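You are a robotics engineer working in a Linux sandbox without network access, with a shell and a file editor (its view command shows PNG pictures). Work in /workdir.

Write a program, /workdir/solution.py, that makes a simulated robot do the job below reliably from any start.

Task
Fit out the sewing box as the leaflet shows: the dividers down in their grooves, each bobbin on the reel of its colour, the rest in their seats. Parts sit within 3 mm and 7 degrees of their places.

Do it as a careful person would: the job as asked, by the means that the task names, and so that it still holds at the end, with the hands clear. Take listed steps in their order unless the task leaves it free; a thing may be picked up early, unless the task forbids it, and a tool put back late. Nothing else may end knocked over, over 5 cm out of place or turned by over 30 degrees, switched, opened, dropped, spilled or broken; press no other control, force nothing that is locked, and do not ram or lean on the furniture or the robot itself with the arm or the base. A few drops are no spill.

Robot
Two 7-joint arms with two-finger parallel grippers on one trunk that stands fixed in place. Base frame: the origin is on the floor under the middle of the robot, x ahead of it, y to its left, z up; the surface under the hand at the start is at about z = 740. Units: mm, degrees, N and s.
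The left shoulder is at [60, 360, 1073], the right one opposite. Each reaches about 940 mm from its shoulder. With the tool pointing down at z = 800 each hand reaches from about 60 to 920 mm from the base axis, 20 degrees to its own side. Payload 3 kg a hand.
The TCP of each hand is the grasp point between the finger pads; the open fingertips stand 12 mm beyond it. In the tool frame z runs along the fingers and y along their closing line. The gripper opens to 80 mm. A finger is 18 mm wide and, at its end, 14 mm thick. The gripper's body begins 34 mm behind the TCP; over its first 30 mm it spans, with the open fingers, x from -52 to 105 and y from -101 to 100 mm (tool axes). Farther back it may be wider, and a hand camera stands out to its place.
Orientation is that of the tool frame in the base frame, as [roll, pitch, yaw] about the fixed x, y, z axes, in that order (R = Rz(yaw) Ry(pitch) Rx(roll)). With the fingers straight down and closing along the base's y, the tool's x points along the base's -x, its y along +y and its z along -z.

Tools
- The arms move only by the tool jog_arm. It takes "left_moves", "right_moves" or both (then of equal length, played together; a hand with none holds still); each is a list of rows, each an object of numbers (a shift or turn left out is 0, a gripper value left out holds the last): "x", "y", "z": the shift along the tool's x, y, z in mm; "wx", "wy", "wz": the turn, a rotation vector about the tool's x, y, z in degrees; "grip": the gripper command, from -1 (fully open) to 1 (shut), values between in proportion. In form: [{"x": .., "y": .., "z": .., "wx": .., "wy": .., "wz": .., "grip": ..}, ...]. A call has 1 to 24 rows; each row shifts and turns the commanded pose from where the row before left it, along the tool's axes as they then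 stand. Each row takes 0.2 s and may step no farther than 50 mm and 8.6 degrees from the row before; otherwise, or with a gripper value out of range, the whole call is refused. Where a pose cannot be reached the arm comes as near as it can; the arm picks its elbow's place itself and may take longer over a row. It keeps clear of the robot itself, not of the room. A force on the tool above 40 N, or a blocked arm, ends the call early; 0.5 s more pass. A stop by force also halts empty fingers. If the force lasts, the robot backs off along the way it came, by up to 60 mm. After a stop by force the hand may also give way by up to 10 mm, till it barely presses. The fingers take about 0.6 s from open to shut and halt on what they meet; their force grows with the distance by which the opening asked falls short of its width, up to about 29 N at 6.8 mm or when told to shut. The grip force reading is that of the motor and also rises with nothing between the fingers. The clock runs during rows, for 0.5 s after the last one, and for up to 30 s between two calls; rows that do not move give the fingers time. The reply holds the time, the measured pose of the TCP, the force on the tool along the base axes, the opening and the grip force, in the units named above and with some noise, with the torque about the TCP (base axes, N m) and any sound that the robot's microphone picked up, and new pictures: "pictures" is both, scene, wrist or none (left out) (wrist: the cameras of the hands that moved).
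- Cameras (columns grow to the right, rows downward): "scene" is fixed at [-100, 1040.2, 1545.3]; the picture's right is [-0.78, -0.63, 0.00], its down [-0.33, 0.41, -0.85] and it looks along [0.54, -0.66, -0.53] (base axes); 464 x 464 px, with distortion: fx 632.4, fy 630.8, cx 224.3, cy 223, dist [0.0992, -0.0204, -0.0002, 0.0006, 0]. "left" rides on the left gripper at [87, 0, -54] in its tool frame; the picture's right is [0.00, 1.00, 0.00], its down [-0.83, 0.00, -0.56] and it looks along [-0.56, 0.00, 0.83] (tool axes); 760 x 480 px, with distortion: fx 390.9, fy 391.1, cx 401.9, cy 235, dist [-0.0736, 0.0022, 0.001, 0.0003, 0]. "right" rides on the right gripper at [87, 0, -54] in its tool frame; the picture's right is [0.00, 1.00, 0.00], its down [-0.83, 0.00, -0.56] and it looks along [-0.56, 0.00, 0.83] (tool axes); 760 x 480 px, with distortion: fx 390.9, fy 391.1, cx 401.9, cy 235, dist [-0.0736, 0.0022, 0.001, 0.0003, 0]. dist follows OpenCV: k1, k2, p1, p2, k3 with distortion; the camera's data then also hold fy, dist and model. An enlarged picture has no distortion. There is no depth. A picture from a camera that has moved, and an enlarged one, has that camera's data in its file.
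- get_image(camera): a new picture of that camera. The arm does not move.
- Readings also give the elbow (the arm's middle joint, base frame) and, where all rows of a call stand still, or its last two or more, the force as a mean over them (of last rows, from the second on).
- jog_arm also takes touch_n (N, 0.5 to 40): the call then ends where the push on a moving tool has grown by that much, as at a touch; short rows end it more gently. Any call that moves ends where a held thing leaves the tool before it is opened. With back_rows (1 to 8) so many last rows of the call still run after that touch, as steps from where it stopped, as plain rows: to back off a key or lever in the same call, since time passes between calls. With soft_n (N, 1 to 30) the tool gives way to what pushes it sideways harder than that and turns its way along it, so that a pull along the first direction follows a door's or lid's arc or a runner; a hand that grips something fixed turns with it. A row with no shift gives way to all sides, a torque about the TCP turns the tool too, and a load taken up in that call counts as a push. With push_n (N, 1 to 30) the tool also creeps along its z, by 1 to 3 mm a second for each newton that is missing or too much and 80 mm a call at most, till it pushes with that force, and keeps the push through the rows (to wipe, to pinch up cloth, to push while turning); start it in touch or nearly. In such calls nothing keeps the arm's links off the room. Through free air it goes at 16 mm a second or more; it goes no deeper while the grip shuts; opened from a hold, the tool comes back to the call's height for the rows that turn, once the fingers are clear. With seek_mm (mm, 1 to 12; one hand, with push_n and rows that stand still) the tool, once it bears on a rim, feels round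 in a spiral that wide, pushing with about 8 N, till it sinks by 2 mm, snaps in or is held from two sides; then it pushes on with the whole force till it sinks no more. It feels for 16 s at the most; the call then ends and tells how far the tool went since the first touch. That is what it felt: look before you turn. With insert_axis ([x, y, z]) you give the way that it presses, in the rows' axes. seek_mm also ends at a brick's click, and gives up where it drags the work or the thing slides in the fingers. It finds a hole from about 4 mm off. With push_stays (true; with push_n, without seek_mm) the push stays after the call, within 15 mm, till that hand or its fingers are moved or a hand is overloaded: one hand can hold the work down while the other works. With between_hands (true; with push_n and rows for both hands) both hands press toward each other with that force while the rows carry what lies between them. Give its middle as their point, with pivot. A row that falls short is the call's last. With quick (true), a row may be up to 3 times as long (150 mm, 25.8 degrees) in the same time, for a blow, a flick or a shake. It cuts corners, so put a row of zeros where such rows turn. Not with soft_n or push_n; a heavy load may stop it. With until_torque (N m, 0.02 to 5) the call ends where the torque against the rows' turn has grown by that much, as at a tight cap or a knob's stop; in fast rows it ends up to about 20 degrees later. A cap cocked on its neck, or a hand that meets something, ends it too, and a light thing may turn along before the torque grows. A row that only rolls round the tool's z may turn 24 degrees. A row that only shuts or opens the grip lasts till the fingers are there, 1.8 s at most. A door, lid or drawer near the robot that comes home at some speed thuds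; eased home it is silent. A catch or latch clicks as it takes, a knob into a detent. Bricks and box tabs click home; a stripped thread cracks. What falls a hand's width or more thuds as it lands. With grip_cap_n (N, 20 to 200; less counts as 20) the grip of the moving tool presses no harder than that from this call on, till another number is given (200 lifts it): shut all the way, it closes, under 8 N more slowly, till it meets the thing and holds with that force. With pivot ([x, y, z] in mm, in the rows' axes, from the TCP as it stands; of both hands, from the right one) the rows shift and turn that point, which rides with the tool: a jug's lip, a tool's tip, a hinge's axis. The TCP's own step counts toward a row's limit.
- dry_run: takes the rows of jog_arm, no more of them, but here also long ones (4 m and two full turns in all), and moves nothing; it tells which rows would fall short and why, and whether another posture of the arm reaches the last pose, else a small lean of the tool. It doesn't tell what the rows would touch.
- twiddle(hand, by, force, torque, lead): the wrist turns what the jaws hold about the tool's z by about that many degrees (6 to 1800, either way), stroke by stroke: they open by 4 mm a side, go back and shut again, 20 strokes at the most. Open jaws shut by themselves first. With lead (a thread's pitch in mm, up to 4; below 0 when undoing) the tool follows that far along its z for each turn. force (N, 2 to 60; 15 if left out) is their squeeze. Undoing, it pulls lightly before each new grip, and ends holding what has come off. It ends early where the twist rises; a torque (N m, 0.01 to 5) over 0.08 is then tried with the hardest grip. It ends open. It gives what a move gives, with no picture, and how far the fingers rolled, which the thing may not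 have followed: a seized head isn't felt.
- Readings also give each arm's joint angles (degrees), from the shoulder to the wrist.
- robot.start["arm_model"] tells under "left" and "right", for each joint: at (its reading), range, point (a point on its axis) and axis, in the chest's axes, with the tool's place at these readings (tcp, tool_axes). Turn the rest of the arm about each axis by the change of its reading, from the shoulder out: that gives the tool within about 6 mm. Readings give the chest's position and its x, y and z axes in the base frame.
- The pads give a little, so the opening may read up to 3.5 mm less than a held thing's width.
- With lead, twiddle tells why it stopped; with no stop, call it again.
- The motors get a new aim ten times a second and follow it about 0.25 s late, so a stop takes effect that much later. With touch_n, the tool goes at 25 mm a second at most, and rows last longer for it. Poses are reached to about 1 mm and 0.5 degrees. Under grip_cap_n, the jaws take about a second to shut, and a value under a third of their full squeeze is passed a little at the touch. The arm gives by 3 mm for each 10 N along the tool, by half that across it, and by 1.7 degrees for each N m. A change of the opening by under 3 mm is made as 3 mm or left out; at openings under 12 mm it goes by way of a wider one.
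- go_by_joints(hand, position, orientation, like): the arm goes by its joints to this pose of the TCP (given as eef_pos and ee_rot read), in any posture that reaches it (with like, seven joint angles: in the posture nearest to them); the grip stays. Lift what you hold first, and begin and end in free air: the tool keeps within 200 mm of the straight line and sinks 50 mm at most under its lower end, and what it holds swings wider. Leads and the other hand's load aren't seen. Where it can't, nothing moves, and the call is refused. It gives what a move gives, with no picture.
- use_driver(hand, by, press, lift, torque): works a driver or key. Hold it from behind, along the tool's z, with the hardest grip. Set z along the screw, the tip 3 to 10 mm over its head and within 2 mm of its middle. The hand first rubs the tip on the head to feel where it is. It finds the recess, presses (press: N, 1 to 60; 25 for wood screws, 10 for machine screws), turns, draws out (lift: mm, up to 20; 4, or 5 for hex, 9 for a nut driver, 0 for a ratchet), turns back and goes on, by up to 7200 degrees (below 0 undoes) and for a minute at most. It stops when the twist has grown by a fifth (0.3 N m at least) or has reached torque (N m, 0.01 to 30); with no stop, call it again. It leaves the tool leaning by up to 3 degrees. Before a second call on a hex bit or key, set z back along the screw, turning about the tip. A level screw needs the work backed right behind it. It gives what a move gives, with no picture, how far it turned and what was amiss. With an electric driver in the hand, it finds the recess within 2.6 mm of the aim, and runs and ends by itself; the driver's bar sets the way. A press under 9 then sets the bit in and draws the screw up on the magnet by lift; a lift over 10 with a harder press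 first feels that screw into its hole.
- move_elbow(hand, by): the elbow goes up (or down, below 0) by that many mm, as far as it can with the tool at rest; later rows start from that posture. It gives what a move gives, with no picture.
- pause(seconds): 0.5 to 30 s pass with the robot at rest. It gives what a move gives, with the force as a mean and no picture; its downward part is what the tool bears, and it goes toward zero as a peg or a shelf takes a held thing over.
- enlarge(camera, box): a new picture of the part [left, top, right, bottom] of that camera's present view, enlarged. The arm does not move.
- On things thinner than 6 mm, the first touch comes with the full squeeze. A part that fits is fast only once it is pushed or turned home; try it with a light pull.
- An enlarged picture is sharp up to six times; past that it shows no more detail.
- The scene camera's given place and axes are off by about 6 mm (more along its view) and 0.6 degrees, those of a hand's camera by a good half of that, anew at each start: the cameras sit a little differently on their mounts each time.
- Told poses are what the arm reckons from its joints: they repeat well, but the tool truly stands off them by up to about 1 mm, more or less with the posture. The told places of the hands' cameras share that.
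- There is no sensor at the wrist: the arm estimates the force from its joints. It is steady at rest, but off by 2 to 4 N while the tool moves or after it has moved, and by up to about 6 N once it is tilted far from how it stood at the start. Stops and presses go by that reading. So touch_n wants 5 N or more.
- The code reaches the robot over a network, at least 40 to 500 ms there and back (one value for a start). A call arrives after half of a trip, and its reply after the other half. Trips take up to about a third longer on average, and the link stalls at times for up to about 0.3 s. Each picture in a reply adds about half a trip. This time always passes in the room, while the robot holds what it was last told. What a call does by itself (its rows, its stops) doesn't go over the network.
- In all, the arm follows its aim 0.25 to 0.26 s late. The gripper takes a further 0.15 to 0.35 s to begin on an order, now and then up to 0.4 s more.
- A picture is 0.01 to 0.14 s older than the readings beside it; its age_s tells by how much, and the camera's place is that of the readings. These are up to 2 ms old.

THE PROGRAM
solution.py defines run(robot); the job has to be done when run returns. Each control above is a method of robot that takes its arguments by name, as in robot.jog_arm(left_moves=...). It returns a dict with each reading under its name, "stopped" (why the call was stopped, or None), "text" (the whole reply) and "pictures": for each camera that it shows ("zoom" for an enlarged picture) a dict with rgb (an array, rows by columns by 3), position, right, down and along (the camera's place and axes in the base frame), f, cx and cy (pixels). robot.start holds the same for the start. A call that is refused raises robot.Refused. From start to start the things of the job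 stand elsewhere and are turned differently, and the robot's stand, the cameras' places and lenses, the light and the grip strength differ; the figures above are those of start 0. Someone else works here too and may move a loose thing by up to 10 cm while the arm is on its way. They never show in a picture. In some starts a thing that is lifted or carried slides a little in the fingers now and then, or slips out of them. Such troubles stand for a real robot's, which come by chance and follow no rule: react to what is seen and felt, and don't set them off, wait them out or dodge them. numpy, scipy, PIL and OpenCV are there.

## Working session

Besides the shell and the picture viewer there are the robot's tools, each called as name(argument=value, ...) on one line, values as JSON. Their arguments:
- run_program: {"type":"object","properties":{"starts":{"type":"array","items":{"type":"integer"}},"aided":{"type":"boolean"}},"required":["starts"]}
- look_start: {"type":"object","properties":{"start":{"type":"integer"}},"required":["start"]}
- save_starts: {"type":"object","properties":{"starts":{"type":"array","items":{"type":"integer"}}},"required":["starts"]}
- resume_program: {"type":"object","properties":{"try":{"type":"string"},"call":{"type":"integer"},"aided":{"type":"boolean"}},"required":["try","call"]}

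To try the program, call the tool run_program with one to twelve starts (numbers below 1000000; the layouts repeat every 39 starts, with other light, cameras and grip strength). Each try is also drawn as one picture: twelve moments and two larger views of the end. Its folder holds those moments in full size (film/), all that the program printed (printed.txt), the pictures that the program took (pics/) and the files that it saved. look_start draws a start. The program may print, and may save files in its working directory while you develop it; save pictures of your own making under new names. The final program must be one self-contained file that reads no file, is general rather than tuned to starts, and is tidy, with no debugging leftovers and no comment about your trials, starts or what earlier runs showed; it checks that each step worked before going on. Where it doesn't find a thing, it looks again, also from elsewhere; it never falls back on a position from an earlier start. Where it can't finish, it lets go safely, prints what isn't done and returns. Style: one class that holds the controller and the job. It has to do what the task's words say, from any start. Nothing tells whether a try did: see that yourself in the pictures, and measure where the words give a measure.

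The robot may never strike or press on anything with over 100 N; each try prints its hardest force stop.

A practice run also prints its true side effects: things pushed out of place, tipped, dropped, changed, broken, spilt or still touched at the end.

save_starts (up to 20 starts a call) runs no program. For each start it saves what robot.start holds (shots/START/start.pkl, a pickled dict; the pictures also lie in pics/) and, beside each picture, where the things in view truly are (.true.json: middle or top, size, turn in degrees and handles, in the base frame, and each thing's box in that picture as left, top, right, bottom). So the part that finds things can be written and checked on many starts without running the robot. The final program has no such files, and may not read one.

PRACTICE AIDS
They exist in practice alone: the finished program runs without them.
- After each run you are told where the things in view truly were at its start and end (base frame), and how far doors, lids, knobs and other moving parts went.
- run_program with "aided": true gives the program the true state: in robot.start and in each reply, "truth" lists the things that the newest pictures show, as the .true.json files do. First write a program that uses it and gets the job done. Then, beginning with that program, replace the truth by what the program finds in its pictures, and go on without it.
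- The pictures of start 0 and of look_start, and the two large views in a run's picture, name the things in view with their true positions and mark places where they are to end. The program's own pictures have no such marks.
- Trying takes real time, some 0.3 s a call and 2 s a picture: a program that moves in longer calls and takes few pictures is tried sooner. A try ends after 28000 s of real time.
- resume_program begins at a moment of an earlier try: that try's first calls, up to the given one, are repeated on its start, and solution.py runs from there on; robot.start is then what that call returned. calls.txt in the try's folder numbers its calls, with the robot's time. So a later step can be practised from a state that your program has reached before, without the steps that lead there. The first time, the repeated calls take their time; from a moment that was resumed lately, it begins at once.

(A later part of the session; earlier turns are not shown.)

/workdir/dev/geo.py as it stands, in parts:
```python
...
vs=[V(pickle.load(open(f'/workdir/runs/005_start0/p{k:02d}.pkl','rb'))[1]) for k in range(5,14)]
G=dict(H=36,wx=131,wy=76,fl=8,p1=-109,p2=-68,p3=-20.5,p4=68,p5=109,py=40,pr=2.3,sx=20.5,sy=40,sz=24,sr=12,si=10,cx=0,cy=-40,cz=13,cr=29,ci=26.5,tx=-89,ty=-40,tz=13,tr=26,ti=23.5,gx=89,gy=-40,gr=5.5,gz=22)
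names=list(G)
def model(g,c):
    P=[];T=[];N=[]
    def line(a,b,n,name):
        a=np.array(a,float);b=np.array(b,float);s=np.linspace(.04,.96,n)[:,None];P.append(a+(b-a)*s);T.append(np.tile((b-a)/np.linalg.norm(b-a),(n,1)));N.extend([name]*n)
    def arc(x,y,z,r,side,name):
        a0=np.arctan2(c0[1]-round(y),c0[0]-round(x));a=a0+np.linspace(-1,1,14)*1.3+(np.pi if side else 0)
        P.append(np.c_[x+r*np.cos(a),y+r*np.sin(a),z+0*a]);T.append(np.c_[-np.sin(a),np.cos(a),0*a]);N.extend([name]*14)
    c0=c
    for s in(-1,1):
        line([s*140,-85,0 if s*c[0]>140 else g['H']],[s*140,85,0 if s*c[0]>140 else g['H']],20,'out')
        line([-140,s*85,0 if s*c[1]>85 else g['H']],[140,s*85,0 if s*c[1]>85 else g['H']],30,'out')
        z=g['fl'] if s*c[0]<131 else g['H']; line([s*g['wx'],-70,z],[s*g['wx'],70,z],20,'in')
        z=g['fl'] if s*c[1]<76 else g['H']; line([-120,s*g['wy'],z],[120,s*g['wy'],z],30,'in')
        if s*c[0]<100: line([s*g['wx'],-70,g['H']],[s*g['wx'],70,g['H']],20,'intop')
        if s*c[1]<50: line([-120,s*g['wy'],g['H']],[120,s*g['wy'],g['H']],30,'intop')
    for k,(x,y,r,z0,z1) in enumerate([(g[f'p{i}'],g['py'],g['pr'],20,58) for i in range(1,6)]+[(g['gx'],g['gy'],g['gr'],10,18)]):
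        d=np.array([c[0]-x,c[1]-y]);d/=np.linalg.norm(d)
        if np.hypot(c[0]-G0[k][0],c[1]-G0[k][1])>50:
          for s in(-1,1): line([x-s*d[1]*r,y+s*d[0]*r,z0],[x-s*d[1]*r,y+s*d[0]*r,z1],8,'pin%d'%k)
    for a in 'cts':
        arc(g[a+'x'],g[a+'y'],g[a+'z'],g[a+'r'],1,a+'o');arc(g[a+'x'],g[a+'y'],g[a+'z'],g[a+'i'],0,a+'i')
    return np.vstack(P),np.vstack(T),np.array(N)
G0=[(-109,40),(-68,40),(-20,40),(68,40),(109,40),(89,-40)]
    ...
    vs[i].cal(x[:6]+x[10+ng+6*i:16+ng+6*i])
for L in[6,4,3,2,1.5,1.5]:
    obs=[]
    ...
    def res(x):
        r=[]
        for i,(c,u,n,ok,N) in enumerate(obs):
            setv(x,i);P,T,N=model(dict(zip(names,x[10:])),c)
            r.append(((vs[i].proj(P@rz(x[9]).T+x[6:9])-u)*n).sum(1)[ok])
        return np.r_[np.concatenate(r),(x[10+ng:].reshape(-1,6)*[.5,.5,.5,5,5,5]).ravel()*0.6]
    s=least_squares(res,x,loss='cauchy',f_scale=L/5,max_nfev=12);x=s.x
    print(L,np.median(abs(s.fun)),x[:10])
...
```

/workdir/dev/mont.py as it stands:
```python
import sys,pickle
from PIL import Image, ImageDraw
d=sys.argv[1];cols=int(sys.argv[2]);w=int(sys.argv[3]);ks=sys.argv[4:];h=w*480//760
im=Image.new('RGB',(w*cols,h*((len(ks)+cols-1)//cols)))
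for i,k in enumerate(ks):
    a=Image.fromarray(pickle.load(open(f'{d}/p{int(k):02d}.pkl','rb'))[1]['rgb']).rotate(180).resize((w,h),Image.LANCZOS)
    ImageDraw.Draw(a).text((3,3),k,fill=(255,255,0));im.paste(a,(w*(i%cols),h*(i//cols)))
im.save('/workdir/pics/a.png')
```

```bash
cd /workdir
cat >> dev/vis.py <<'E'
def gn(res,x,scale,iters=4,npri=0):
    x=x.copy()
    for it in range(iters):
        r=res(x);J=np.stack([(res(x+np.eye(len(x))[i]*1e-3)-r)/1e-3 for i in range(len(x))],1)
        w=1/(1+(r/scale)**2)
        if npri: w[-npri:]=1
        H=J.T@(J*w[:,None])+1e-3*np.eye(len(x));x-=np.linalg.solve(H,J.T@(w*r))
    return x,res(x)
E
python3 - <<'E'
s=open('/workdir/dev/geo.py').read()
s=s.replace("G=dict(H=36,wx=131,wy=76,fl=8,","G=dict(H=35,wx=131,wy=76,fl=9,").replace("sr=12,si=10,","sr=12,si=9.4,").replace("gz=22","lx=140,ly=85").replace("cr=29,ci=26.5,tx=-89,ty=-40,tz=13,tr=26,ti=23.5","cr=29,ci=26.5,tx=-88,ty=-39,tz=14.5,tr=26,ti=23.5").replace("cy=-40,cz=13","cy=-39,cz=14.5")
s=s.replace("arc(g[a+'x'],g[a+'y'],g[a+'z'],g[a+'r'],1,a+'o');arc(g[a+'x'],g[a+'y'],g[a+'z'],g[a+'i'],0,a+'i')","arc(g[a+'x'],g[a+'y'],g[a+'z'],g[a+'r'],1,a+'o')\n        arc(g[a+'x'],g[a+'y'],g['fl'],g[a+'r'],0,a+'i')")
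s=s.replace("a0=np.arctan2(c0[1]-round(y),c0[0]-round(x))","a0=np.arctan2(c0[1]-G[name[0]+'y'],c0[0]-G[name[0]+'x'])")
s=s.replace("s=least_squares(res,x,loss='cauchy',f_scale=L/5,max_nfev=12);x=s.x","x,fun=gn(res,x,L/4,3,6*len(vs)+1)").replace("s.fun","fun")
s=s.replace("return np.r_[np.concatenate(r),","return np.r_[np.concatenate(r),(x[8]-740)*10,").replace("for L in[6,4,3,2,1.5,1.5]","for L in[6,5,4,3,3,2,2,1.5,1.5]")
s=s.replace("G=dict(","""if len(sys.argv)>1:
    last=None
    for l in open('/workdir/runs/005_start0/printed.txt'):
        if l.startswith('left'): last=np.array(eval(re.findall(r'\\[([^\\]]*)\\]',l)[1]))
        if l.startswith('snap') and int(l.split()[1])>=5:
            v=vs[int(l.split()[1])-5];M=np.array([[0,1,0],[-.827,0,-.5622],[-.5622,0,.827]]).T
            v.t0=last+v.R0@M.T@[87,0,-54]
G=dict(""",1)
open('/workdir/dev/geo.py','w').write(s)
E
python3 dev/geo.py | tail -12; python3 dev/geo.py tcp | tail -12
```

```text
1.5 0.1662293253123054 [  2.415  -1.383   1.411  -0.369   0.051   0.43  469.871 194.239 740.001 -35.796]
{'H': 34.77, 'wx': 131.23, 'wy': 76.24, 'fl': 9.07, 'p1': -109.13, 'p2': -68.06, 'p3': -19.85, 'p4': 68.12, 'p5': 109.29, 'py': 40.08, 'pr': 2.56, 'sx': 21.58, 'sy': 39.61, 'sz': 25.54, 'sr': 8.71, 'si': 9.4, 'cx': 0.05, 'cy': -38.8, 'cz': 14.32, 'cr': 26.64, 'ci': 26.5, 'tx': -87.59, 'ty': -38.76, 'tz': 12.9, 'tr': 23.6, 'ti': 23.5, 'gx': 87.96, 'gy': -36.86, 'gr': 4.7, 'lx': 140.0, 'ly': 85.0}
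[[ 0.132  0.936  0.675 -0.029  0.026  0.07 ]
 [ 0.076 -0.464 -0.098 -0.025 -0.017 -0.062]
 [-0.003 -0.627  0.268 -0.054 -0.03   0.055]
 [ 0.071  0.177  0.595 -0.044 -0.005  0.022]
 [ 1.453  0.109  0.386 -0.043 -0.145  0.029]
 [ 0.927 -0.494  0.612 -0.113 -0.036  0.04 ]
 [-3.1    1.607 -2.823  0.543  0.348 -0.153]
 [ 0.601 -1.862 -0.354 -0.162 -0.181 -0.046]
 [-0.157  0.618  0.737 -0.073  0.04   0.046]]
{'in': 0.14, 'pin3': 0.24, 'si': 0.87, 'co': 0.37, 'out': 0.12, 'pin5': 0.37, 'so': 0.38, 'pin2': 0.17, 'pin1': 0.11, 'ci': 0.57, 'intop': 0.1, 'pin0': 0.22, 'ti': 0.65, 'to': 0.24, 'pin4': 0.25}
1.5 0.14130687734614222 [  2.556  -1.99    2.085  -0.459   0.153   0.062 470.449 194.408 740.001 -35.373]
{'H': 34.9, 'wx': 131.22, 'wy': 76.22, 'fl': 9.27, 'p1': -109.19, 'p2': -68.1, 'p3': -19.94, 'p4': 68.16, 'p5': 109.27, 'py': 40.1, 'pr': 2.56, 'sx': 21.36, 'sy': 39.8, 'sz': 25.56, 'sr': 8.93, 'si': 9.4, 'cx': 0.01, 'cy': -38.83, 'cz': 14.42, 'cr': 26.67, 'ci': 26.5, 'tx': -87.62, 'ty': -38.72, 'tz': 13.15, 'tr': 23.58, 'ti': 23.5, 'gx': 88.07, 'gy': -39.04, 'gr': 6.55, 'lx': 140.0, 'ly': 85.0}
[[ 0.446  0.902  0.382  0.047 -0.027  0.02 ]
 [-0.314 -0.182 -0.403  0.041  0.068 -0.048]
 [ 0.308  0.255  0.07   0.022  0.017  0.037]
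 [-0.092  0.066  0.239  0.008  0.041 -0.006]
 [ 0.023 -0.063 -0.024  0.009 -0.084  0.001]
 [-0.225  0.052  0.162 -0.041  0.03   0.021]
 [-0.328 -0.59  -0.166 -0.019 -0.028 -0.029]
 [ 0.187 -0.921 -0.603 -0.07  -0.028  0.002]
 [-0.004  0.482  0.342  0.003  0.011  0.002]]
{'pin5': 0.12, 'si': 0.9, 'intop': 0.1, 'to': 0.23, 'pin2': 0.1, 'pin4': 0.25, 'out': 0.11, 'pin3': 0.26, 'co': 0.38, 'ti': 0.69, 'pin1': 0.11, 'pin0': 0.22, 'ci': 0.56, 'in': 0.13, 'so': 0.28}
```

```bash
cd /workdir
cat > dev/motion.py <<'E'
import numpy as np, pickle
from scipy.spatial.transform import Rotation
TABLE = 740.0
DOWN = np.diag([-1.0, 1.0, -1.0])
SHOULDER = {"left": np.array([60.0, 360.0, 1073.0]), "right": np.array([60.0, -360.0, 1073.0])}
YAW_RANGE = {"left": (-195.0, 105.0), "right": (-105.0, 195.0)}
CAMERA_AT = np.array([87.0, 0.0, -54.0])
CAMERA_AXES = np.array([[0, 1, 0], [-0.827, 0, -0.5622], [-0.5622, 0, 0.827]]).T
class M:
    def __init__(self, robot):
        self.robot=robot; self.read=dict(robot.start); self.aim={h:np.zeros(6) for h in SHOULDER}
        self.aim={h:self.measured(h) for h in SHOULDER}; self.n=0
    @staticmethod
    def turn(v): return Rotation.from_rotvec(v,degrees=True).as_matrix()
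    def axes(self,pose): return self.turn([pose[4],pose[5],0])@self.turn([0,0,pose[3]])@DOWN
    def measured(self,hand):
        R=Rotation.from_euler('xyz',self.read[hand+'_ee_rot'],degrees=True).as_matrix()
        lean=np.cross([0,0,-1.],R[:,2]); s=np.linalg.norm(lean); lean*=np.degrees(np.arctan2(s,-R[2,2]))/max(s,1e-9)
        F=self.turn(-lean)@R@DOWN; yaw=np.degrees(np.arctan2(F[1,0],F[0,0])); y0=self.aim[hand][3]
        return np.r_[self.read[hand+'_eef_pos'],y0+(yaw-y0+180)%360-180,lean[:2]]
    def rows(self,poses,start):
        out=[]
        for b in poses:
            A=self.axes(start)
            out.append(dict(zip(('x','y','z','wx','wy','wz'),map(float,np.r_[A.T@(b[:3]-start[:3]),Rotation.from_matrix(A.T@self.axes(b)).as_rotvec(degrees=True)]))));start=b
        return out
    def steps(self,a,b): return int(max(1,np.ceil(np.linalg.norm(b[:3]-a[:3])/45),np.ceil(np.linalg.norm(b[3:]-a[3:])/8)))
    def both(self,goals,grip=None,**k):
        goals={h:np.array(g,float) for h,g in goals.items()}
        n=max(self.steps(self.aim[h],g) for h,g in goals.items())
        P={h:list(np.linspace(self.aim[h],g,n+1)[1:])+[g]*2 for h,g in goals.items()}
        for i in range(0,n+2,24):
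            a={h+'_moves':self.rows(P[h][i:i+24],self.aim[h]) for h in goals}
            if grip is not None:
                for v in a.values(): v[0]['grip']=grip
            r=self.robot.jog_arm(**a,**(k if i+24>=n+2 else {}));self.read.update(r)
            for h in goals:
                self.aim[h]=P[h][i:i+24][-1]
                m=self.measured(h)
                if np.abs(m-self.aim[h]).max()>4: print('short',h,self.aim[h].round(),m.round(),r['text'][:200]);self.aim[h]=m
        for h,p in r['pictures'].items():
            pickle.dump((h,p,{k:v for k,v in self.read.items() if k!='pictures'}),open(f'p{self.n:02d}.pkl','wb'));self.n+=1
    def azimuth(self,hand,p): return np.degrees(np.arctan2(p[1]-SHOULDER[hand][1],p[0]-SHOULDER[hand][0]))
    def stretch(self,hand,pose):
        z=self.axes(pose)[:,2];w=pose[:3]-207*z-SHOULDER[hand];u=w-z*(w@z)
        return np.linalg.norm(w-88*u/np.linalg.norm(u))
    def view(self,target,yaw,slant,dist):
        a=np.radians(yaw);pose=np.r_[0,0,0,yaw,np.array([-np.sin(a),np.cos(a)])*(34.2-slant)];R=self.axes(pose)
        pose[:3]=target-dist*R@CAMERA_AXES[:,2]-R@CAMERA_AT
        return pose
E
cat dev/motion.py > solution.py; cat >> solution.py <<'E'
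def run(robot):
    m=M(robot)
    box=[t for t in robot.start['truth'] if t['name']=='sewing box'][0];B=np.array(box['centre']);B[2]=755
    V=lambda x,y,s,d:m.view(np.array([x,y,740.]),0,s,d)
    m.both({'left':V(480,200,20,420),'right':V(480,-280,20,420)},pictures='wrist')
    m.both({'left':V(520,450,20,420),'right':V(480,-40,20,420)},pictures='wrist')
    m.both({'left':V(760,450,30,420),'right':V(780,-40,30,420)},pictures='wrist')
    m.both({'left':V(780,200,30,420),'right':V(780,-280,30,420)},pictures='wrist')
    m.both({'right':[420,-380,1060,0,0,0]})
    for h in['left','right']:
        for dy,sl,d in ([(0,15,300),(85,40,300),(-90,20,300),(-180,35,280),(-120,50,280),(0,50,260)] if h=='left' else [(0,40,340),(-50,35,320),(50,45,340),(0,55,330)]):
            p=m.view(B,m.azimuth(h,B)+dy,sl,d)
            while m.stretch(h,p)>700: p[:2]+=0.02*(SHOULDER[h][:2]-p[:2])
            m.both({h:p},pictures='wrist')
        m.both({h:p},grip=0.0);m.both({h:p},pictures='wrist')
        m.both({h:[420,500 if h=='left' else -380,1060,0,0,0]},grip=-1.0)
E
```

```text
(no output)
```

run_program(starts=[0,4,9,10,14,20,24,25,26,27,29,32], aided=true)

```text
start 0: the program ran to its end; ended at 57 s after 21 calls; force stops 0; side effects: none; picture: runs/008_start0/film.png
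truly, at the start (base frame, mm): sewing box middle [471.0, 194.0, 774.0], turned -35.0 degrees; long divider middle [693.0, 483.0, 759.0], turned 4.0 degrees; short divider middle [695.0, 447.0, 759.0], turned 4.0 degrees; short divider middle [698.0, 411.0, 759.0], turned 4.0 degrees; red cotton reel middle [693.0, 174.0, 760.0], turned -11.0 degrees; red bobbin middle [832.0, -180.0, 746.0], turned 47.0 degrees; yellow cotton reel middle [364.0, -42.0, 760.0], turned 55.0 degrees; yellow bobbin middle [504.0, -216.0, 746.0], turned -144.0 degrees; green cotton reel middle [516.0, -66.0, 760.0], turned -149.0 degrees; green bobbin middle [788.0, 157.0, 746.0], turned -129.0 degrees; blue cotton reel middle [777.0, 215.0, 760.0], turned -106.0 degrees; blue bobbin middle [560.0, -138.0, 746.0], turned -90.0 degrees; purple cotton reel middle [678.0, -245.0, 760.0], turned -7.0 degrees; purple bobbin middle [673.0, 272.0, 746.0], turned 84.0 degrees; needle tube middle [742.0, 38.0, 772.0], turned 68.0 degrees; round tape measure middle [640.0, -155.0, 750.0], turned -127.0 degrees
truly, at the end (base frame, mm): sewing box middle [471.0, 194.0, 774.0], turned -35.0 degrees; long divider middle [693.0, 483.0, 759.0], turned 4.0 degrees; short divider middle [695.0, 447.0, 759.0], turned 4.0 degrees; short divider middle [698.0, 411.0, 759.0], turned 4.0 degrees; red cotton reel middle [693.0, 174.0, 760.0], turned -11.0 degrees; red bobbin middle [832.0, -180.0, 746.0], turned 47.0 degrees; yellow cotton reel middle [364.0, -42.0, 760.0], turned 55.0 degrees; yellow bobbin middle [504.0, -216.0, 746.0], turned -144.0 degrees; green cotton reel middle [516.0, -66.0, 760.0], turned -149.0 degrees; green bobbin middle [788.0, 157.0, 746.0], turned -129.0 degrees; blue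 cotton reel middle [777.0, 215.0, 760.0], turned -106.0 degrees; blue bobbin middle [560.0, -138.0, 746.0], turned -90.0 degrees; purple cotton reel middle [678.0, -245.0, 760.0], turned -7.0 degrees; purple bobbin middle [673.0, 272.0, 746.0], turned 84.0 degrees; needle tube middle [742.0, 38.0, 772.0], turned 68.0 degrees; round tape measure middle [640.0, -155.0, 750.0], turned -127.0 degrees

start 4: the program ran to its end; ended at 57 s after 21 calls; force stops 0; side effects: none; picture: runs/008_start4/film.png
truly, at the start (base frame, mm): sewing box middle [647.0, 210.0, 774.0], turned 3.0 degrees; long divider middle [591.0, 439.0, 759.0], turned 16.0 degrees; short divider middle [600.0, 404.0, 759.0], turned 16.0 degrees; short divider middle [610.0, 370.0, 759.0], turned 16.0 degrees; red cotton reel middle [624.0, 71.0, 760.0], turned 63.0 degrees; red bobbin middle [715.0, 38.0, 746.0], turned 110.0 degrees; yellow cotton reel middle [808.0, -153.0, 760.0], turned 20.0 degrees; yellow bobbin middle [700.0, -47.0, 746.0], turned -36.0 degrees; green cotton reel middle [415.0, -115.0, 760.0], turned 44.0 degrees; green bobbin middle [747.0, -60.0, 746.0], turned -62.0 degrees; blue cotton reel middle [789.0, 10.0, 760.0], turned 28.0 degrees; blue bobbin middle [666.0, 0.0, 746.0], turned -51.0 degrees; purple cotton reel middle [773.0, 80.0, 760.0], turned 67.0 degrees; purple bobbin middle [651.0, -354.0, 746.0], turned 139.0 degrees; needle tube middle [673.0, -99.0, 772.0], turned 14.0 degrees; round tape measure middle [549.0, -152.0, 750.0], turned -129.0 degrees
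truly, at the end (base frame, mm): sewing box middle [647.0, 210.0, 774.0], turned 3.0 degrees; long divider middle [591.0, 439.0, 759.0], turned 16.0 degrees; short divider middle [600.0, 404.0, 759.0], turned 16.0 degrees; short divider middle [610.0, 370.0, 759.0], turned 16.0 degrees; red cotton reel middle [624.0, 71.0, 760.0], turned 63.0 degrees; red bobbin middle [715.0, 38.0, 746.0], turned 110.0 degrees; yellow cotton reel middle [808.0, -153.0, 760.0], turned 20.0 degrees; yellow bobbin middle [700.0, -47.0, 746.0], turned -36.0 degrees; green cotton reel middle [415.0, -115.0, 760.0], turned 44.0 degrees; green bobbin middle [747.0, -60.0, 746.0], turned -62.0 degrees; blue cotton reel middle [789.0, 10.0, 760.0], turned 28.0 degrees; blue bobbin middle [666.0, 0.0, 746.0], turned -51.0 degrees; purple cotton reel middle [773.0, 80.0, 760.0], turned 67.0 degrees; purple bobbin middle [651.0, -354.0, 746.0], turned 139.0 degrees; needle tube middle [673.0, -99.0, 772.0], turned 14.0 degrees; round tape measure middle [549.0, -152.0, 750.0], turned -129.0 degrees

start 9: the program ran to its end; ended at 54 s after 21 calls; force stops 0; side effects: none; picture: runs/008_start9/film.png
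truly, at the start (base frame, mm): sewing box middle [674.0, 134.0, 774.0], turned -91.0 degrees; long divider middle [722.0, 437.0, 759.0], turned -30.0 degrees; short divider middle [704.0, 406.0, 759.0], turned -30.0 degrees; short divider middle [686.0, 375.0, 759.0], turned -30.0 degrees; red cotton reel middle [864.0, -223.0, 760.0], turned 93.0 degrees; red bobbin middle [495.0, 120.0, 746.0], turned -142.0 degrees; yellow cotton reel middle [744.0, -114.0, 760.0], turned 111.0 degrees; yellow bobbin middle [448.0, 70.0, 746.0], turned -130.0 degrees; green cotton reel middle [819.0, -94.0, 760.0], turned 13.0 degrees; green bobbin middle [507.0, 22.0, 746.0], turned 93.0 degrees; blue cotton reel middle [585.0, -43.0, 760.0], turned 152.0 degrees; blue bobbin middle [747.0, -341.0, 746.0], turned -169.0 degrees; purple cotton reel middle [831.0, 141.0, 760.0], turned 96.0 degrees; purple bobbin middle [710.0, -238.0, 746.0], turned 101.0 degrees; needle tube middle [770.0, -196.0, 772.0], turned 152.0 degrees; round tape measure middle [678.0, -181.0, 750.0], turned -154.0 degrees
truly, at the end (base frame, mm): sewing box middle [674.0, 134.0, 774.0], turned -91.0 degrees; long divider middle [722.0, 437.0, 759.0], turned -30.0 degrees; short divider middle [704.0, 406.0, 759.0], turned -30.0 degrees; short divider middle [686.0, 375.0, 759.0], turned -30.0 degrees; red cotton reel middle [864.0, -223.0, 760.0], turned 93.0 degrees; red bobbin middle [495.0, 120.0, 746.0], turned -142.0 degrees; yellow cotton reel middle [744.0, -114.0, 760.0], turned 111.0 degrees; yellow bobbin middle [448.0, 70.0, 746.0], turned -130.0 degrees; green cotton reel middle [819.0, -94.0, 760.0], turned 13.0 degrees; green bobbin middle [507.0, 22.0, 746.0], turned 93.0 degrees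; blue cotton reel middle [585.0, -43.0, 760.0], turned 152.0 degrees; blue bobbin middle [747.0, -341.0, 746.0], turned -169.0 degrees; purple cotton reel middle [831.0, 141.0, 760.0], turned 96.0 degrees; purple bobbin middle [710.0, -238.0, 746.0], turned 101.0 degrees; needle tube middle [770.0, -196.0, 772.0], turned 152.0 degrees; round tape measure middle [678.0, -181.0, 750.0], turned -154.0 degrees

start 10: the program ran to its end; ended at 59 s after 21 calls; force stops 0; side effects: none; picture: runs/008_start10/film.png
truly, at the start (base frame, mm): sewing box middle [608.0, 178.0, 774.0], turned -92.0 degrees; long divider middle [619.0, 450.0, 759.0], turned -14.0 degrees; short divider middle [610.0, 415.0, 759.0], turned -14.0 degrees; short divider middle [601.0, 380.0, 759.0], turned -14.0 degrees; red cotton reel middle [564.0, -5.0, 760.0], turned 34.0 degrees; red bobbin middle [715.0, -67.0, 746.0], turned 53.0 degrees; yellow cotton reel middle [671.0, -282.0, 760.0], turned -13.0 degrees; yellow bobbin middle [787.0, 42.0, 746.0], turned 145.0 degrees; green cotton reel middle [583.0, -232.0, 760.0], turned 96.0 degrees; green bobbin middle [734.0, 95.0, 746.0], turned 95.0 degrees; blue cotton reel middle [458.0, 209.0, 760.0], turned 108.0 degrees; blue bobbin middle [776.0, 235.0, 746.0], turned 14.0 degrees; purple cotton reel middle [527.0, -68.0, 760.0], turned 133.0 degrees; purple bobbin middle [796.0, -237.0, 746.0], turned 68.0 degrees; needle tube middle [659.0, -5.0, 772.0], turned 111.0 degrees; round tape measure middle [856.0, -178.0, 750.0], turned 53.0 degrees
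truly, at the end (base frame, mm): sewing box middle [608.0, 178.0, 774.0], turned -92.0 degrees; long divider middle [619.0, 450.0, 759.0], turned -14.0 degrees; short divider middle [610.0, 415.0, 759.0], turned -14.0 degrees; short divider middle [601.0, 380.0, 759.0], turned -14.0 degrees; red cotton reel middle [564.0, -5.0, 760.0], turned 34.0 degrees; red bobbin middle [715.0, -67.0, 746.0], turned 53.0 degrees; yellow cotton reel middle [671.0, -282.0, 760.0], turned -13.0 degrees; yellow bobbin middle [787.0, 42.0, 746.0], turned 145.0 degrees; green cotton reel middle [583.0, -232.0, 760.0], turned 96.0 degrees; green bobbin middle [734.0, 95.0, 746.0], turned 95.0 degrees; blue cotton reel middle [458.0, 209.0, 760.0], turned 108.0 degrees; blue bobbin middle [776.0, 235.0, 746.0], turned 14.0 degrees; purple cotton reel middle [527.0, -68.0, 760.0], turned 133.0 degrees; purple bobbin middle [796.0, -237.0, 746.0], turned 68.0 degrees; needle tube middle [659.0, -5.0, 772.0], turned 111.0 degrees; round tape measure middle [856.0, -178.0, 750.0], turned 53.0 degrees

start 14: the program ran to its end; ended at 60 s after 21 calls; force stops 0; side effects: none; picture: runs/008_start14/film.png
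truly, at the start (base frame, mm): sewing box middle [695.0, 200.0, 774.0], turned -82.0 degrees; long divider middle [662.0, 470.0, 759.0], turned -23.0 degrees; short divider middle [648.0, 437.0, 759.0], turned -23.0 degrees; short divider middle [634.0, 404.0, 759.0], turned -23.0 degrees; red cotton reel middle [509.0, 196.0, 760.0], turned 135.0 degrees; red bobbin middle [525.0, 119.0, 746.0], turned 77.0 degrees; yellow cotton reel middle [618.0, -163.0, 760.0], turned -158.0 degrees; yellow bobbin middle [734.0, -16.0, 746.0], turned -135.0 degrees; green cotton reel middle [555.0, -141.0, 760.0], turned -146.0 degrees; green bobbin middle [489.0, -159.0, 746.0], turned -87.0 degrees; blue cotton reel middle [927.0, -141.0, 760.0], turned 43.0 degrees; blue bobbin middle [780.0, -152.0, 746.0], turned 165.0 degrees; purple cotton reel middle [718.0, -106.0, 760.0], turned -89.0 degrees; purple bobbin middle [580.0, -33.0, 746.0], turned 49.0 degrees; needle tube middle [516.0, -254.0, 772.0], turned 125.0 degrees; round tape measure middle [837.0, -84.0, 750.0], turned -115.0 degrees
truly, at the end (base frame, mm): sewing box middle [695.0, 200.0, 774.0], turned -82.0 degrees; long divider middle [662.0, 470.0, 759.0], turned -23.0 degrees; short divider middle [648.0, 437.0, 759.0], turned -23.0 degrees; short divider middle [634.0, 404.0, 759.0], turned -23.0 degrees; red cotton reel middle [509.0, 196.0, 760.0], turned 135.0 degrees; red bobbin middle [525.0, 119.0, 746.0], turned 77.0 degrees; yellow cotton reel middle [618.0, -163.0, 760.0], turned -158.0 degrees; yellow bobbin middle [734.0, -16.0, 746.0], turned -135.0 degrees; green cotton reel middle [555.0, -141.0, 760.0], turned -146.0 degrees; green bobbin middle [489.0, -159.0, 746.0], turned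 -87.0 degrees; blue cotton reel middle [927.0, -141.0, 760.0], turned 43.0 degrees; blue bobbin middle [780.0, -152.0, 746.0], turned 165.0 degrees; purple cotton reel middle [718.0, -106.0, 760.0], turned -89.0 degrees; purple bobbin middle [580.0, -33.0, 746.0], turned 49.0 degrees; needle tube middle [516.0, -254.0, 772.0], turned 125.0 degrees; round tape measure middle [837.0, -84.0, 750.0], turned -115.0 degrees

start 20: the program ran to its end; ended at 56 s after 21 calls; force stops 0; side effects: none; picture: runs/008_start20/film.png
truly, at the start (base frame, mm): sewing box middle [500.0, 166.0, 774.0], turned -178.0 degrees; long divider middle [637.0, 412.0, 759.0], turned -4.0 degrees; short divider middle [634.0, 376.0, 759.0], turned -4.0 degrees; short divider middle [632.0, 340.0, 759.0], turned -4.0 degrees; red cotton reel middle [409.0, -65.0, 760.0], turned 99.0 degrees; red bobbin middle [623.0, -181.0, 746.0], turned 8.0 degrees; yellow cotton reel middle [542.0, -144.0, 760.0], turned -138.0 degrees; yellow bobbin middle [774.0, -280.0, 746.0], turned -127.0 degrees; green cotton reel middle [738.0, -366.0, 760.0], turned 124.0 degrees; green bobbin middle [599.0, -2.0, 746.0], turned 50.0 degrees; blue cotton reel middle [373.0, -291.0, 760.0], turned 94.0 degrees; blue bobbin middle [709.0, -240.0, 746.0], turned -105.0 degrees; purple cotton reel middle [716.0, -77.0, 760.0], turned -13.0 degrees; purple bobbin middle [751.0, 69.0, 746.0], turned 52.0 degrees; needle tube middle [664.0, -214.0, 772.0], turned 177.0 degrees; round tape measure middle [640.0, -99.0, 750.0], turned -119.0 degrees
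truly, at the end (base frame, mm): sewing box middle [500.0, 166.0, 774.0], turned -178.0 degrees; long divider middle [637.0, 412.0, 759.0], turned -4.0 degrees; short divider middle [634.0, 376.0, 759.0], turned -4.0 degrees; short divider middle [632.0, 340.0, 759.0], turned -4.0 degrees; red cotton reel middle [409.0, -65.0, 760.0], turned 99.0 degrees; red bobbin middle [623.0, -181.0, 746.0], turned 8.0 degrees; yellow cotton reel middle [542.0, -144.0, 760.0], turned -138.0 degrees; yellow bobbin middle [774.0, -280.0, 746.0], turned -127.0 degrees; green cotton reel middle [738.0, -366.0, 760.0], turned 124.0 degrees; green bobbin middle [599.0, -2.0, 746.0], turned 50.0 degrees; blue cotton reel middle [373.0, -291.0, 760.0], turned 94.0 degrees; blue bobbin middle [709.0, -240.0, 746.0], turned -105.0 degrees; purple cotton reel middle [716.0, -77.0, 760.0], turned -13.0 degrees; purple bobbin middle [751.0, 69.0, 746.0], turned 52.0 degrees; needle tube middle [664.0, -214.0, 772.0], turned 177.0 degrees; round tape measure middle [640.0, -99.0, 750.0], turned -119.0 degrees

start 24: the program ran to its end; ended at 58 s after 21 calls; force stops 0; side effects: none; picture: runs/008_start24/film.png
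truly, at the start (base frame, mm): sewing box middle [576.0, 136.0, 774.0], turned -89.0 degrees; long divider middle [541.0, 411.0, 759.0], turned 29.0 degrees; short divider middle [559.0, 379.0, 759.0], turned 29.0 degrees; short divider middle [576.0, 348.0, 759.0], turned 29.0 degrees; red cotton reel middle [622.0, -197.0, 760.0], turned 175.0 degrees; red bobbin middle [694.0, -78.0, 746.0], turned -99.0 degrees; yellow cotton reel middle [874.0, -162.0, 760.0], turned 128.0 degrees; yellow bobbin middle [551.0, -274.0, 746.0], turned -34.0 degrees; green cotton reel middle [402.0, 15.0, 760.0], turned 169.0 degrees; green bobbin middle [762.0, 133.0, 746.0], turned 66.0 degrees; blue cotton reel middle [726.0, 189.0, 760.0], turned 32.0 degrees; blue bobbin middle [421.0, -135.0, 746.0], turned -51.0 degrees; purple cotton reel middle [617.0, -272.0, 760.0], turned 166.0 degrees; purple bobbin middle [780.0, -241.0, 746.0], turned -134.0 degrees; needle tube middle [753.0, 26.0, 772.0], turned 71.0 degrees; round tape measure middle [686.0, -167.0, 750.0], turned 86.0 degrees
truly, at the end (base frame, mm): sewing box middle [576.0, 136.0, 774.0], turned -89.0 degrees; long divider middle [541.0, 411.0, 759.0], turned 29.0 degrees; short divider middle [559.0, 379.0, 759.0], turned 29.0 degrees; short divider middle [576.0, 348.0, 759.0], turned 29.0 degrees; red cotton reel middle [622.0, -197.0, 760.0], turned 175.0 degrees; red bobbin middle [694.0, -78.0, 746.0], turned -99.0 degrees; yellow cotton reel middle [874.0, -162.0, 760.0], turned 128.0 degrees; yellow bobbin middle [551.0, -274.0, 746.0], turned -34.0 degrees; green cotton reel middle [402.0, 15.0, 760.0], turned 169.0 degrees; green bobbin middle [762.0, 133.0, 746.0], turned 66.0 degrees;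 blue cotton reel middle [726.0, 189.0, 760.0], turned 32.0 degrees; blue bobbin middle [421.0, -135.0, 746.0], turned -51.0 degrees; purple cotton reel middle [617.0, -272.0, 760.0], turned 166.0 degrees; purple bobbin middle [780.0, -241.0, 746.0], turned -134.0 degrees; needle tube middle [753.0, 26.0, 772.0], turned 71.0 degrees; round tape measure middle [686.0, -167.0, 750.0], turned 86.0 degrees

start 25: the program ran to its end; ended at 56 s after 21 calls; force stops 0; side effects: none; picture: runs/008_start25/film.png
truly, at the start (base frame, mm): sewing box middle [565.0, 236.0, 774.0], turned -83.0 degrees; long divider middle [555.0, 501.0, 759.0], turned -2.0 degrees; short divider middle [554.0, 465.0, 759.0], turned -2.0 degrees; short divider middle [553.0, 429.0, 759.0], turned -2.0 degrees; red cotton reel middle [444.0, 1.0, 760.0], turned -178.0 degrees; red bobbin middle [739.0, 198.0, 746.0], turned -123.0 degrees; yellow cotton reel middle [629.0, -44.0, 760.0], turned -2.0 degrees; yellow bobbin middle [682.0, -203.0, 746.0], turned 15.0 degrees; green cotton reel middle [460.0, -111.0, 760.0], turned -145.0 degrees; green bobbin middle [426.0, 243.0, 746.0], turned 138.0 degrees; blue cotton reel middle [363.0, -117.0, 760.0], turned 57.0 degrees; blue bobbin middle [683.0, -94.0, 746.0], turned 122.0 degrees; purple cotton reel middle [583.0, 53.0, 760.0], turned -56.0 degrees; purple bobbin middle [667.0, 41.0, 746.0], turned 118.0 degrees; needle tube middle [525.0, 3.0, 772.0], turned 75.0 degrees; round tape measure middle [840.0, -79.0, 750.0], turned 165.0 degrees
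truly, at the end (base frame, mm): sewing box middle [565.0, 236.0, 774.0], turned -83.0 degrees; long divider middle [555.0, 501.0, 759.0], turned -2.0 degrees; short divider middle [554.0, 465.0, 759.0], turned -2.0 degrees; short divider middle [553.0, 429.0, 759.0], turned -2.0 degrees; red cotton reel middle [444.0, 1.0, 760.0], turned -178.0 degrees; red bobbin middle [739.0, 198.0, 746.0], turned -123.0 degrees; yellow cotton reel middle [629.0, -44.0, 760.0], turned -2.0 degrees; yellow bobbin middle [682.0, -203.0, 746.0], turned 15.0 degrees; green cotton reel middle [460.0, -111.0, 760.0], turned -145.0 degrees; green bobbin middle [426.0, 243.0, 746.0], turned 138.0 degrees; blue cotton reel middle [363.0, -117.0, 760.0], turned 57.0 degrees; blue bobbin middle [683.0, -94.0, 746.0], turned 122.0 degrees; purple cotton reel middle [583.0, 53.0, 760.0], turned -56.0 degrees; purple bobbin middle [667.0, 41.0, 746.0], turned 118.0 degrees; needle tube middle [525.0, 3.0, 772.0], turned 75.0 degrees; round tape measure middle [840.0, -79.0, 750.0], turned 165.0 degrees

start 26: the program ran to its end; ended at 67 s after 21 calls; force stops 0; side effects: none; picture: runs/008_start26/film.png
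truly, at the start (base frame, mm): sewing box middle [695.0, 226.0, 774.0], turned -72.0 degrees; long divider middle [553.0, 543.0, 759.0], turned 24.0 degrees; short divider middle [568.0, 511.0, 759.0], turned 24.0 degrees; short divider middle [583.0, 478.0, 759.0], turned 24.0 degrees; red cotton reel middle [528.0, 351.0, 760.0], turned 22.0 degrees; red bobbin middle [507.0, 291.0, 746.0], turned -85.0 degrees; yellow cotton reel middle [472.0, -185.0, 760.0], turned 56.0 degrees; yellow bobbin middle [514.0, -132.0, 746.0], turned -138.0 degrees; green cotton reel middle [590.0, -7.0, 760.0], turned 163.0 degrees; green bobbin middle [829.0, -125.0, 746.0], turned 153.0 degrees; blue cotton reel middle [535.0, 113.0, 760.0], turned -144.0 degrees; blue bobbin middle [679.0, -21.0, 746.0], turned -113.0 degrees; purple cotton reel middle [601.0, -77.0, 760.0], turned -90.0 degrees; purple bobbin middle [722.0, -2.0, 746.0], turned 176.0 degrees; needle tube middle [673.0, 31.0, 772.0], turned 125.0 degrees; round tape measure middle [399.0, 245.0, 750.0], turned 31.0 degrees
truly, at the end (base frame, mm): sewing box middle [695.0, 226.0, 774.0], turned -72.0 degrees; long divider middle [553.0, 543.0, 759.0], turned 24.0 degrees; short divider middle [568.0, 511.0, 759.0], turned 24.0 degrees; short divider middle [583.0, 478.0, 759.0], turned 24.0 degrees; red cotton reel middle [528.0, 351.0, 760.0], turned 22.0 degrees; red bobbin middle [507.0, 291.0, 746.0], turned -85.0 degrees; yellow cotton reel middle [472.0, -185.0, 760.0], turned 56.0 degrees; yellow bobbin middle [514.0, -132.0, 746.0], turned -138.0 degrees; green cotton reel middle [590.0, -7.0, 760.0], turned 163.0 degrees; green bobbin middle [829.0, -125.0, 746.0], turned 153.0 degrees; blue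 cotton reel middle [535.0, 113.0, 760.0], turned -144.0 degrees; blue bobbin middle [679.0, -21.0, 746.0], turned -113.0 degrees; purple cotton reel middle [601.0, -77.0, 760.0], turned -90.0 degrees; purple bobbin middle [722.0, -2.0, 746.0], turned 176.0 degrees; needle tube middle [673.0, 31.0, 772.0], turned 125.0 degrees; round tape measure middle [399.0, 245.0, 750.0], turned 31.0 degrees

start 27: the program ran to its end; ended at 55 s after 21 calls; force stops 0; side effects: none; picture: runs/008_start27/film.png
truly, at the start (base frame, mm): sewing box middle [491.0, 280.0, 774.0], turned -164.0 degrees; long divider middle [540.0, 508.0, 759.0], turned -5.0 degrees; short divider middle [537.0, 473.0, 759.0], turned -5.0 degrees; short divider middle [534.0, 437.0, 759.0], turned -5.0 degrees; red cotton reel middle [548.0, 117.0, 760.0], turned -130.0 degrees; red bobbin middle [601.0, 22.0, 746.0], turned -16.0 degrees; yellow cotton reel middle [649.0, 38.0, 760.0], turned -4.0 degrees; yellow bobbin middle [690.0, 38.0, 746.0], turned 88.0 degrees; green cotton reel middle [367.0, 106.0, 760.0], turned -29.0 degrees; green bobbin middle [433.0, -23.0, 746.0], turned 137.0 degrees; blue cotton reel middle [734.0, 285.0, 760.0], turned -31.0 degrees; blue bobbin middle [471.0, 103.0, 746.0], turned 2.0 degrees; purple cotton reel middle [719.0, 118.0, 760.0], turned 93.0 degrees; purple bobbin middle [841.0, -7.0, 746.0], turned -4.0 degrees; needle tube middle [784.0, 206.0, 772.0], turned 159.0 degrees; round tape measure middle [722.0, -55.0, 750.0], turned 82.0 degrees
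truly, at the end (base frame, mm): sewing box middle [491.0, 280.0, 774.0], turned -164.0 degrees; long divider middle [540.0, 508.0, 759.0], turned -5.0 degrees; short divider middle [537.0, 473.0, 759.0], turned -5.0 degrees; short divider middle [534.0, 437.0, 759.0], turned -5.0 degrees; red cotton reel middle [548.0, 117.0, 760.0], turned -130.0 degrees; red bobbin middle [601.0, 22.0, 746.0], turned -16.0 degrees; yellow cotton reel middle [649.0, 38.0, 760.0], turned -4.0 degrees; yellow bobbin middle [690.0, 38.0, 746.0], turned 88.0 degrees; green cotton reel middle [367.0, 106.0, 760.0], turned -29.0 degrees; green bobbin middle [433.0, -23.0, 746.0], turned 137.0 degrees; blue cotton reel middle [734.0, 285.0, 760.0], turned -31.0 degrees; blue bobbin middle [471.0, 103.0, 746.0], turned 2.0 degrees; purple cotton reel middle [719.0, 118.0, 760.0], turned 93.0 degrees; purple bobbin middle [841.0, -7.0, 746.0], turned -4.0 degrees; needle tube middle [784.0, 206.0, 772.0], turned 159.0 degrees; round tape measure middle [722.0, -55.0, 750.0], turned 82.0 degrees

start 29: the program ran to its end; ended at 56 s after 21 calls; force stops 0; side effects: none; picture: runs/008_start29/film.png
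truly, at the start (base frame, mm): sewing box middle [702.0, 126.0, 774.0], turned -105.0 degrees; long divider middle [591.0, 420.0, 759.0], turned -26.0 degrees; short divider middle [576.0, 388.0, 759.0], turned -26.0 degrees; short divider middle [560.0, 356.0, 759.0], turned -26.0 degrees; red cotton reel middle [613.0, -329.0, 760.0], turned 137.0 degrees; red bobbin middle [809.0, -210.0, 746.0], turned -54.0 degrees; yellow cotton reel middle [595.0, -275.0, 760.0], turned 152.0 degrees; yellow bobbin middle [714.0, -72.0, 746.0], turned -1.0 degrees; green cotton reel middle [517.0, 205.0, 760.0], turned -147.0 degrees; green bobbin middle [669.0, -96.0, 746.0], turned -160.0 degrees; blue cotton reel middle [493.0, -10.0, 760.0], turned 45.0 degrees; blue bobbin middle [594.0, -168.0, 746.0], turned -6.0 degrees; purple cotton reel middle [550.0, 107.0, 760.0], turned 111.0 degrees; purple bobbin middle [617.0, -124.0, 746.0], turned -104.0 degrees; needle tube middle [762.0, -112.0, 772.0], turned -73.0 degrees; round tape measure middle [461.0, -306.0, 750.0], turned -97.0 degrees
truly, at the end (base frame, mm): sewing box middle [702.0, 126.0, 774.0], turned -105.0 degrees; long divider middle [591.0, 420.0, 759.0], turned -26.0 degrees; short divider middle [576.0, 388.0, 759.0], turned -26.0 degrees; short divider middle [560.0, 356.0, 759.0], turned -26.0 degrees; red cotton reel middle [613.0, -329.0, 760.0], turned 137.0 degrees; red bobbin middle [809.0, -210.0, 746.0], turned -54.0 degrees; yellow cotton reel middle [595.0, -275.0, 760.0], turned 152.0 degrees; yellow bobbin middle [714.0, -72.0, 746.0], turned -1.0 degrees; green cotton reel middle [517.0, 205.0, 760.0], turned -147.0 degrees; green bobbin middle [669.0, -96.0, 746.0], turned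 -160.0 degrees; blue cotton reel middle [493.0, -10.0, 760.0], turned 45.0 degrees; blue bobbin middle [594.0, -168.0, 746.0], turned -6.0 degrees; purple cotton reel middle [550.0, 107.0, 760.0], turned 111.0 degrees; purple bobbin middle [617.0, -124.0, 746.0], turned -104.0 degrees; needle tube middle [762.0, -112.0, 772.0], turned -73.0 degrees; round tape measure middle [461.0, -306.0, 750.0], turned -97.0 degrees

start 32: the program ran to its end; ended at 56 s after 21 calls; force stops 0; side effects: none; picture: runs/008_start32/film.png
truly, at the start (base frame, mm): sewing box middle [491.0, 53.0, 774.0], turned -4.0 degrees; long divider middle [690.0, 389.0, 759.0], turned -3.0 degrees; short divider middle [689.0, 353.0, 759.0], turned -3.0 degrees; short divider middle [687.0, 317.0, 759.0], turned -3.0 degrees; red cotton reel middle [567.0, -106.0, 760.0], turned -78.0 degrees; red bobbin middle [755.0, -110.0, 746.0], turned 147.0 degrees; yellow cotton reel middle [345.0, -82.0, 760.0], turned -122.0 degrees; yellow bobbin middle [557.0, -156.0, 746.0], turned -25.0 degrees; green cotton reel middle [385.0, -195.0, 760.0], turned -145.0 degrees; green bobbin middle [722.0, -191.0, 746.0], turned 18.0 degrees; blue cotton reel middle [624.0, 186.0, 760.0], turned 151.0 degrees; blue bobbin middle [577.0, -376.0, 746.0], turned 129.0 degrees; purple cotton reel middle [727.0, 2.0, 760.0], turned 0.0 degrees; purple bobbin middle [419.0, -130.0, 746.0], turned -88.0 degrees; needle tube middle [516.0, -160.0, 772.0], turned 16.0 degrees; round tape measure middle [606.0, -232.0, 750.0], turned 165.0 degrees
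truly, at the end (base frame, mm): sewing box middle [491.0, 53.0, 774.0], turned -4.0 degrees; long divider middle [690.0, 389.0, 759.0], turned -3.0 degrees; short divider middle [689.0, 353.0, 759.0], turned -3.0 degrees; short divider middle [687.0, 317.0, 759.0], turned -3.0 degrees; red cotton reel middle [567.0, -106.0, 760.0], turned -78.0 degrees; red bobbin middle [755.0, -110.0, 746.0], turned 147.0 degrees; yellow cotton reel middle [345.0, -82.0, 760.0], turned -122.0 degrees; yellow bobbin middle [557.0, -156.0, 746.0], turned -25.0 degrees; green cotton reel middle [385.0, -195.0, 760.0], turned -145.0 degrees; green bobbin middle [722.0, -191.0, 746.0], turned 18.0 degrees; blue cotton reel middle [624.0, 186.0, 760.0], turned 151.0 degrees; blue bobbin middle [577.0, -376.0, 746.0], turned 129.0 degrees; purple cotton reel middle [727.0, 2.0, 760.0], turned 0.0 degrees; purple bobbin middle [419.0, -130.0, 746.0], turned -88.0 degrees; needle tube middle [516.0, -160.0, 772.0], turned 16.0 degrees; round tape measure middle [606.0, -232.0, 750.0], turned 165.0 degrees
```

```bash
cd /workdir
cat runs/008*/printed.txt | cut -c1-200; python3 dev/mont.py runs/008_start14 4 475 0 1 2 3 4 5 6 7 8 9 10 11 12 13 14 15
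```

```text
(no output)
```

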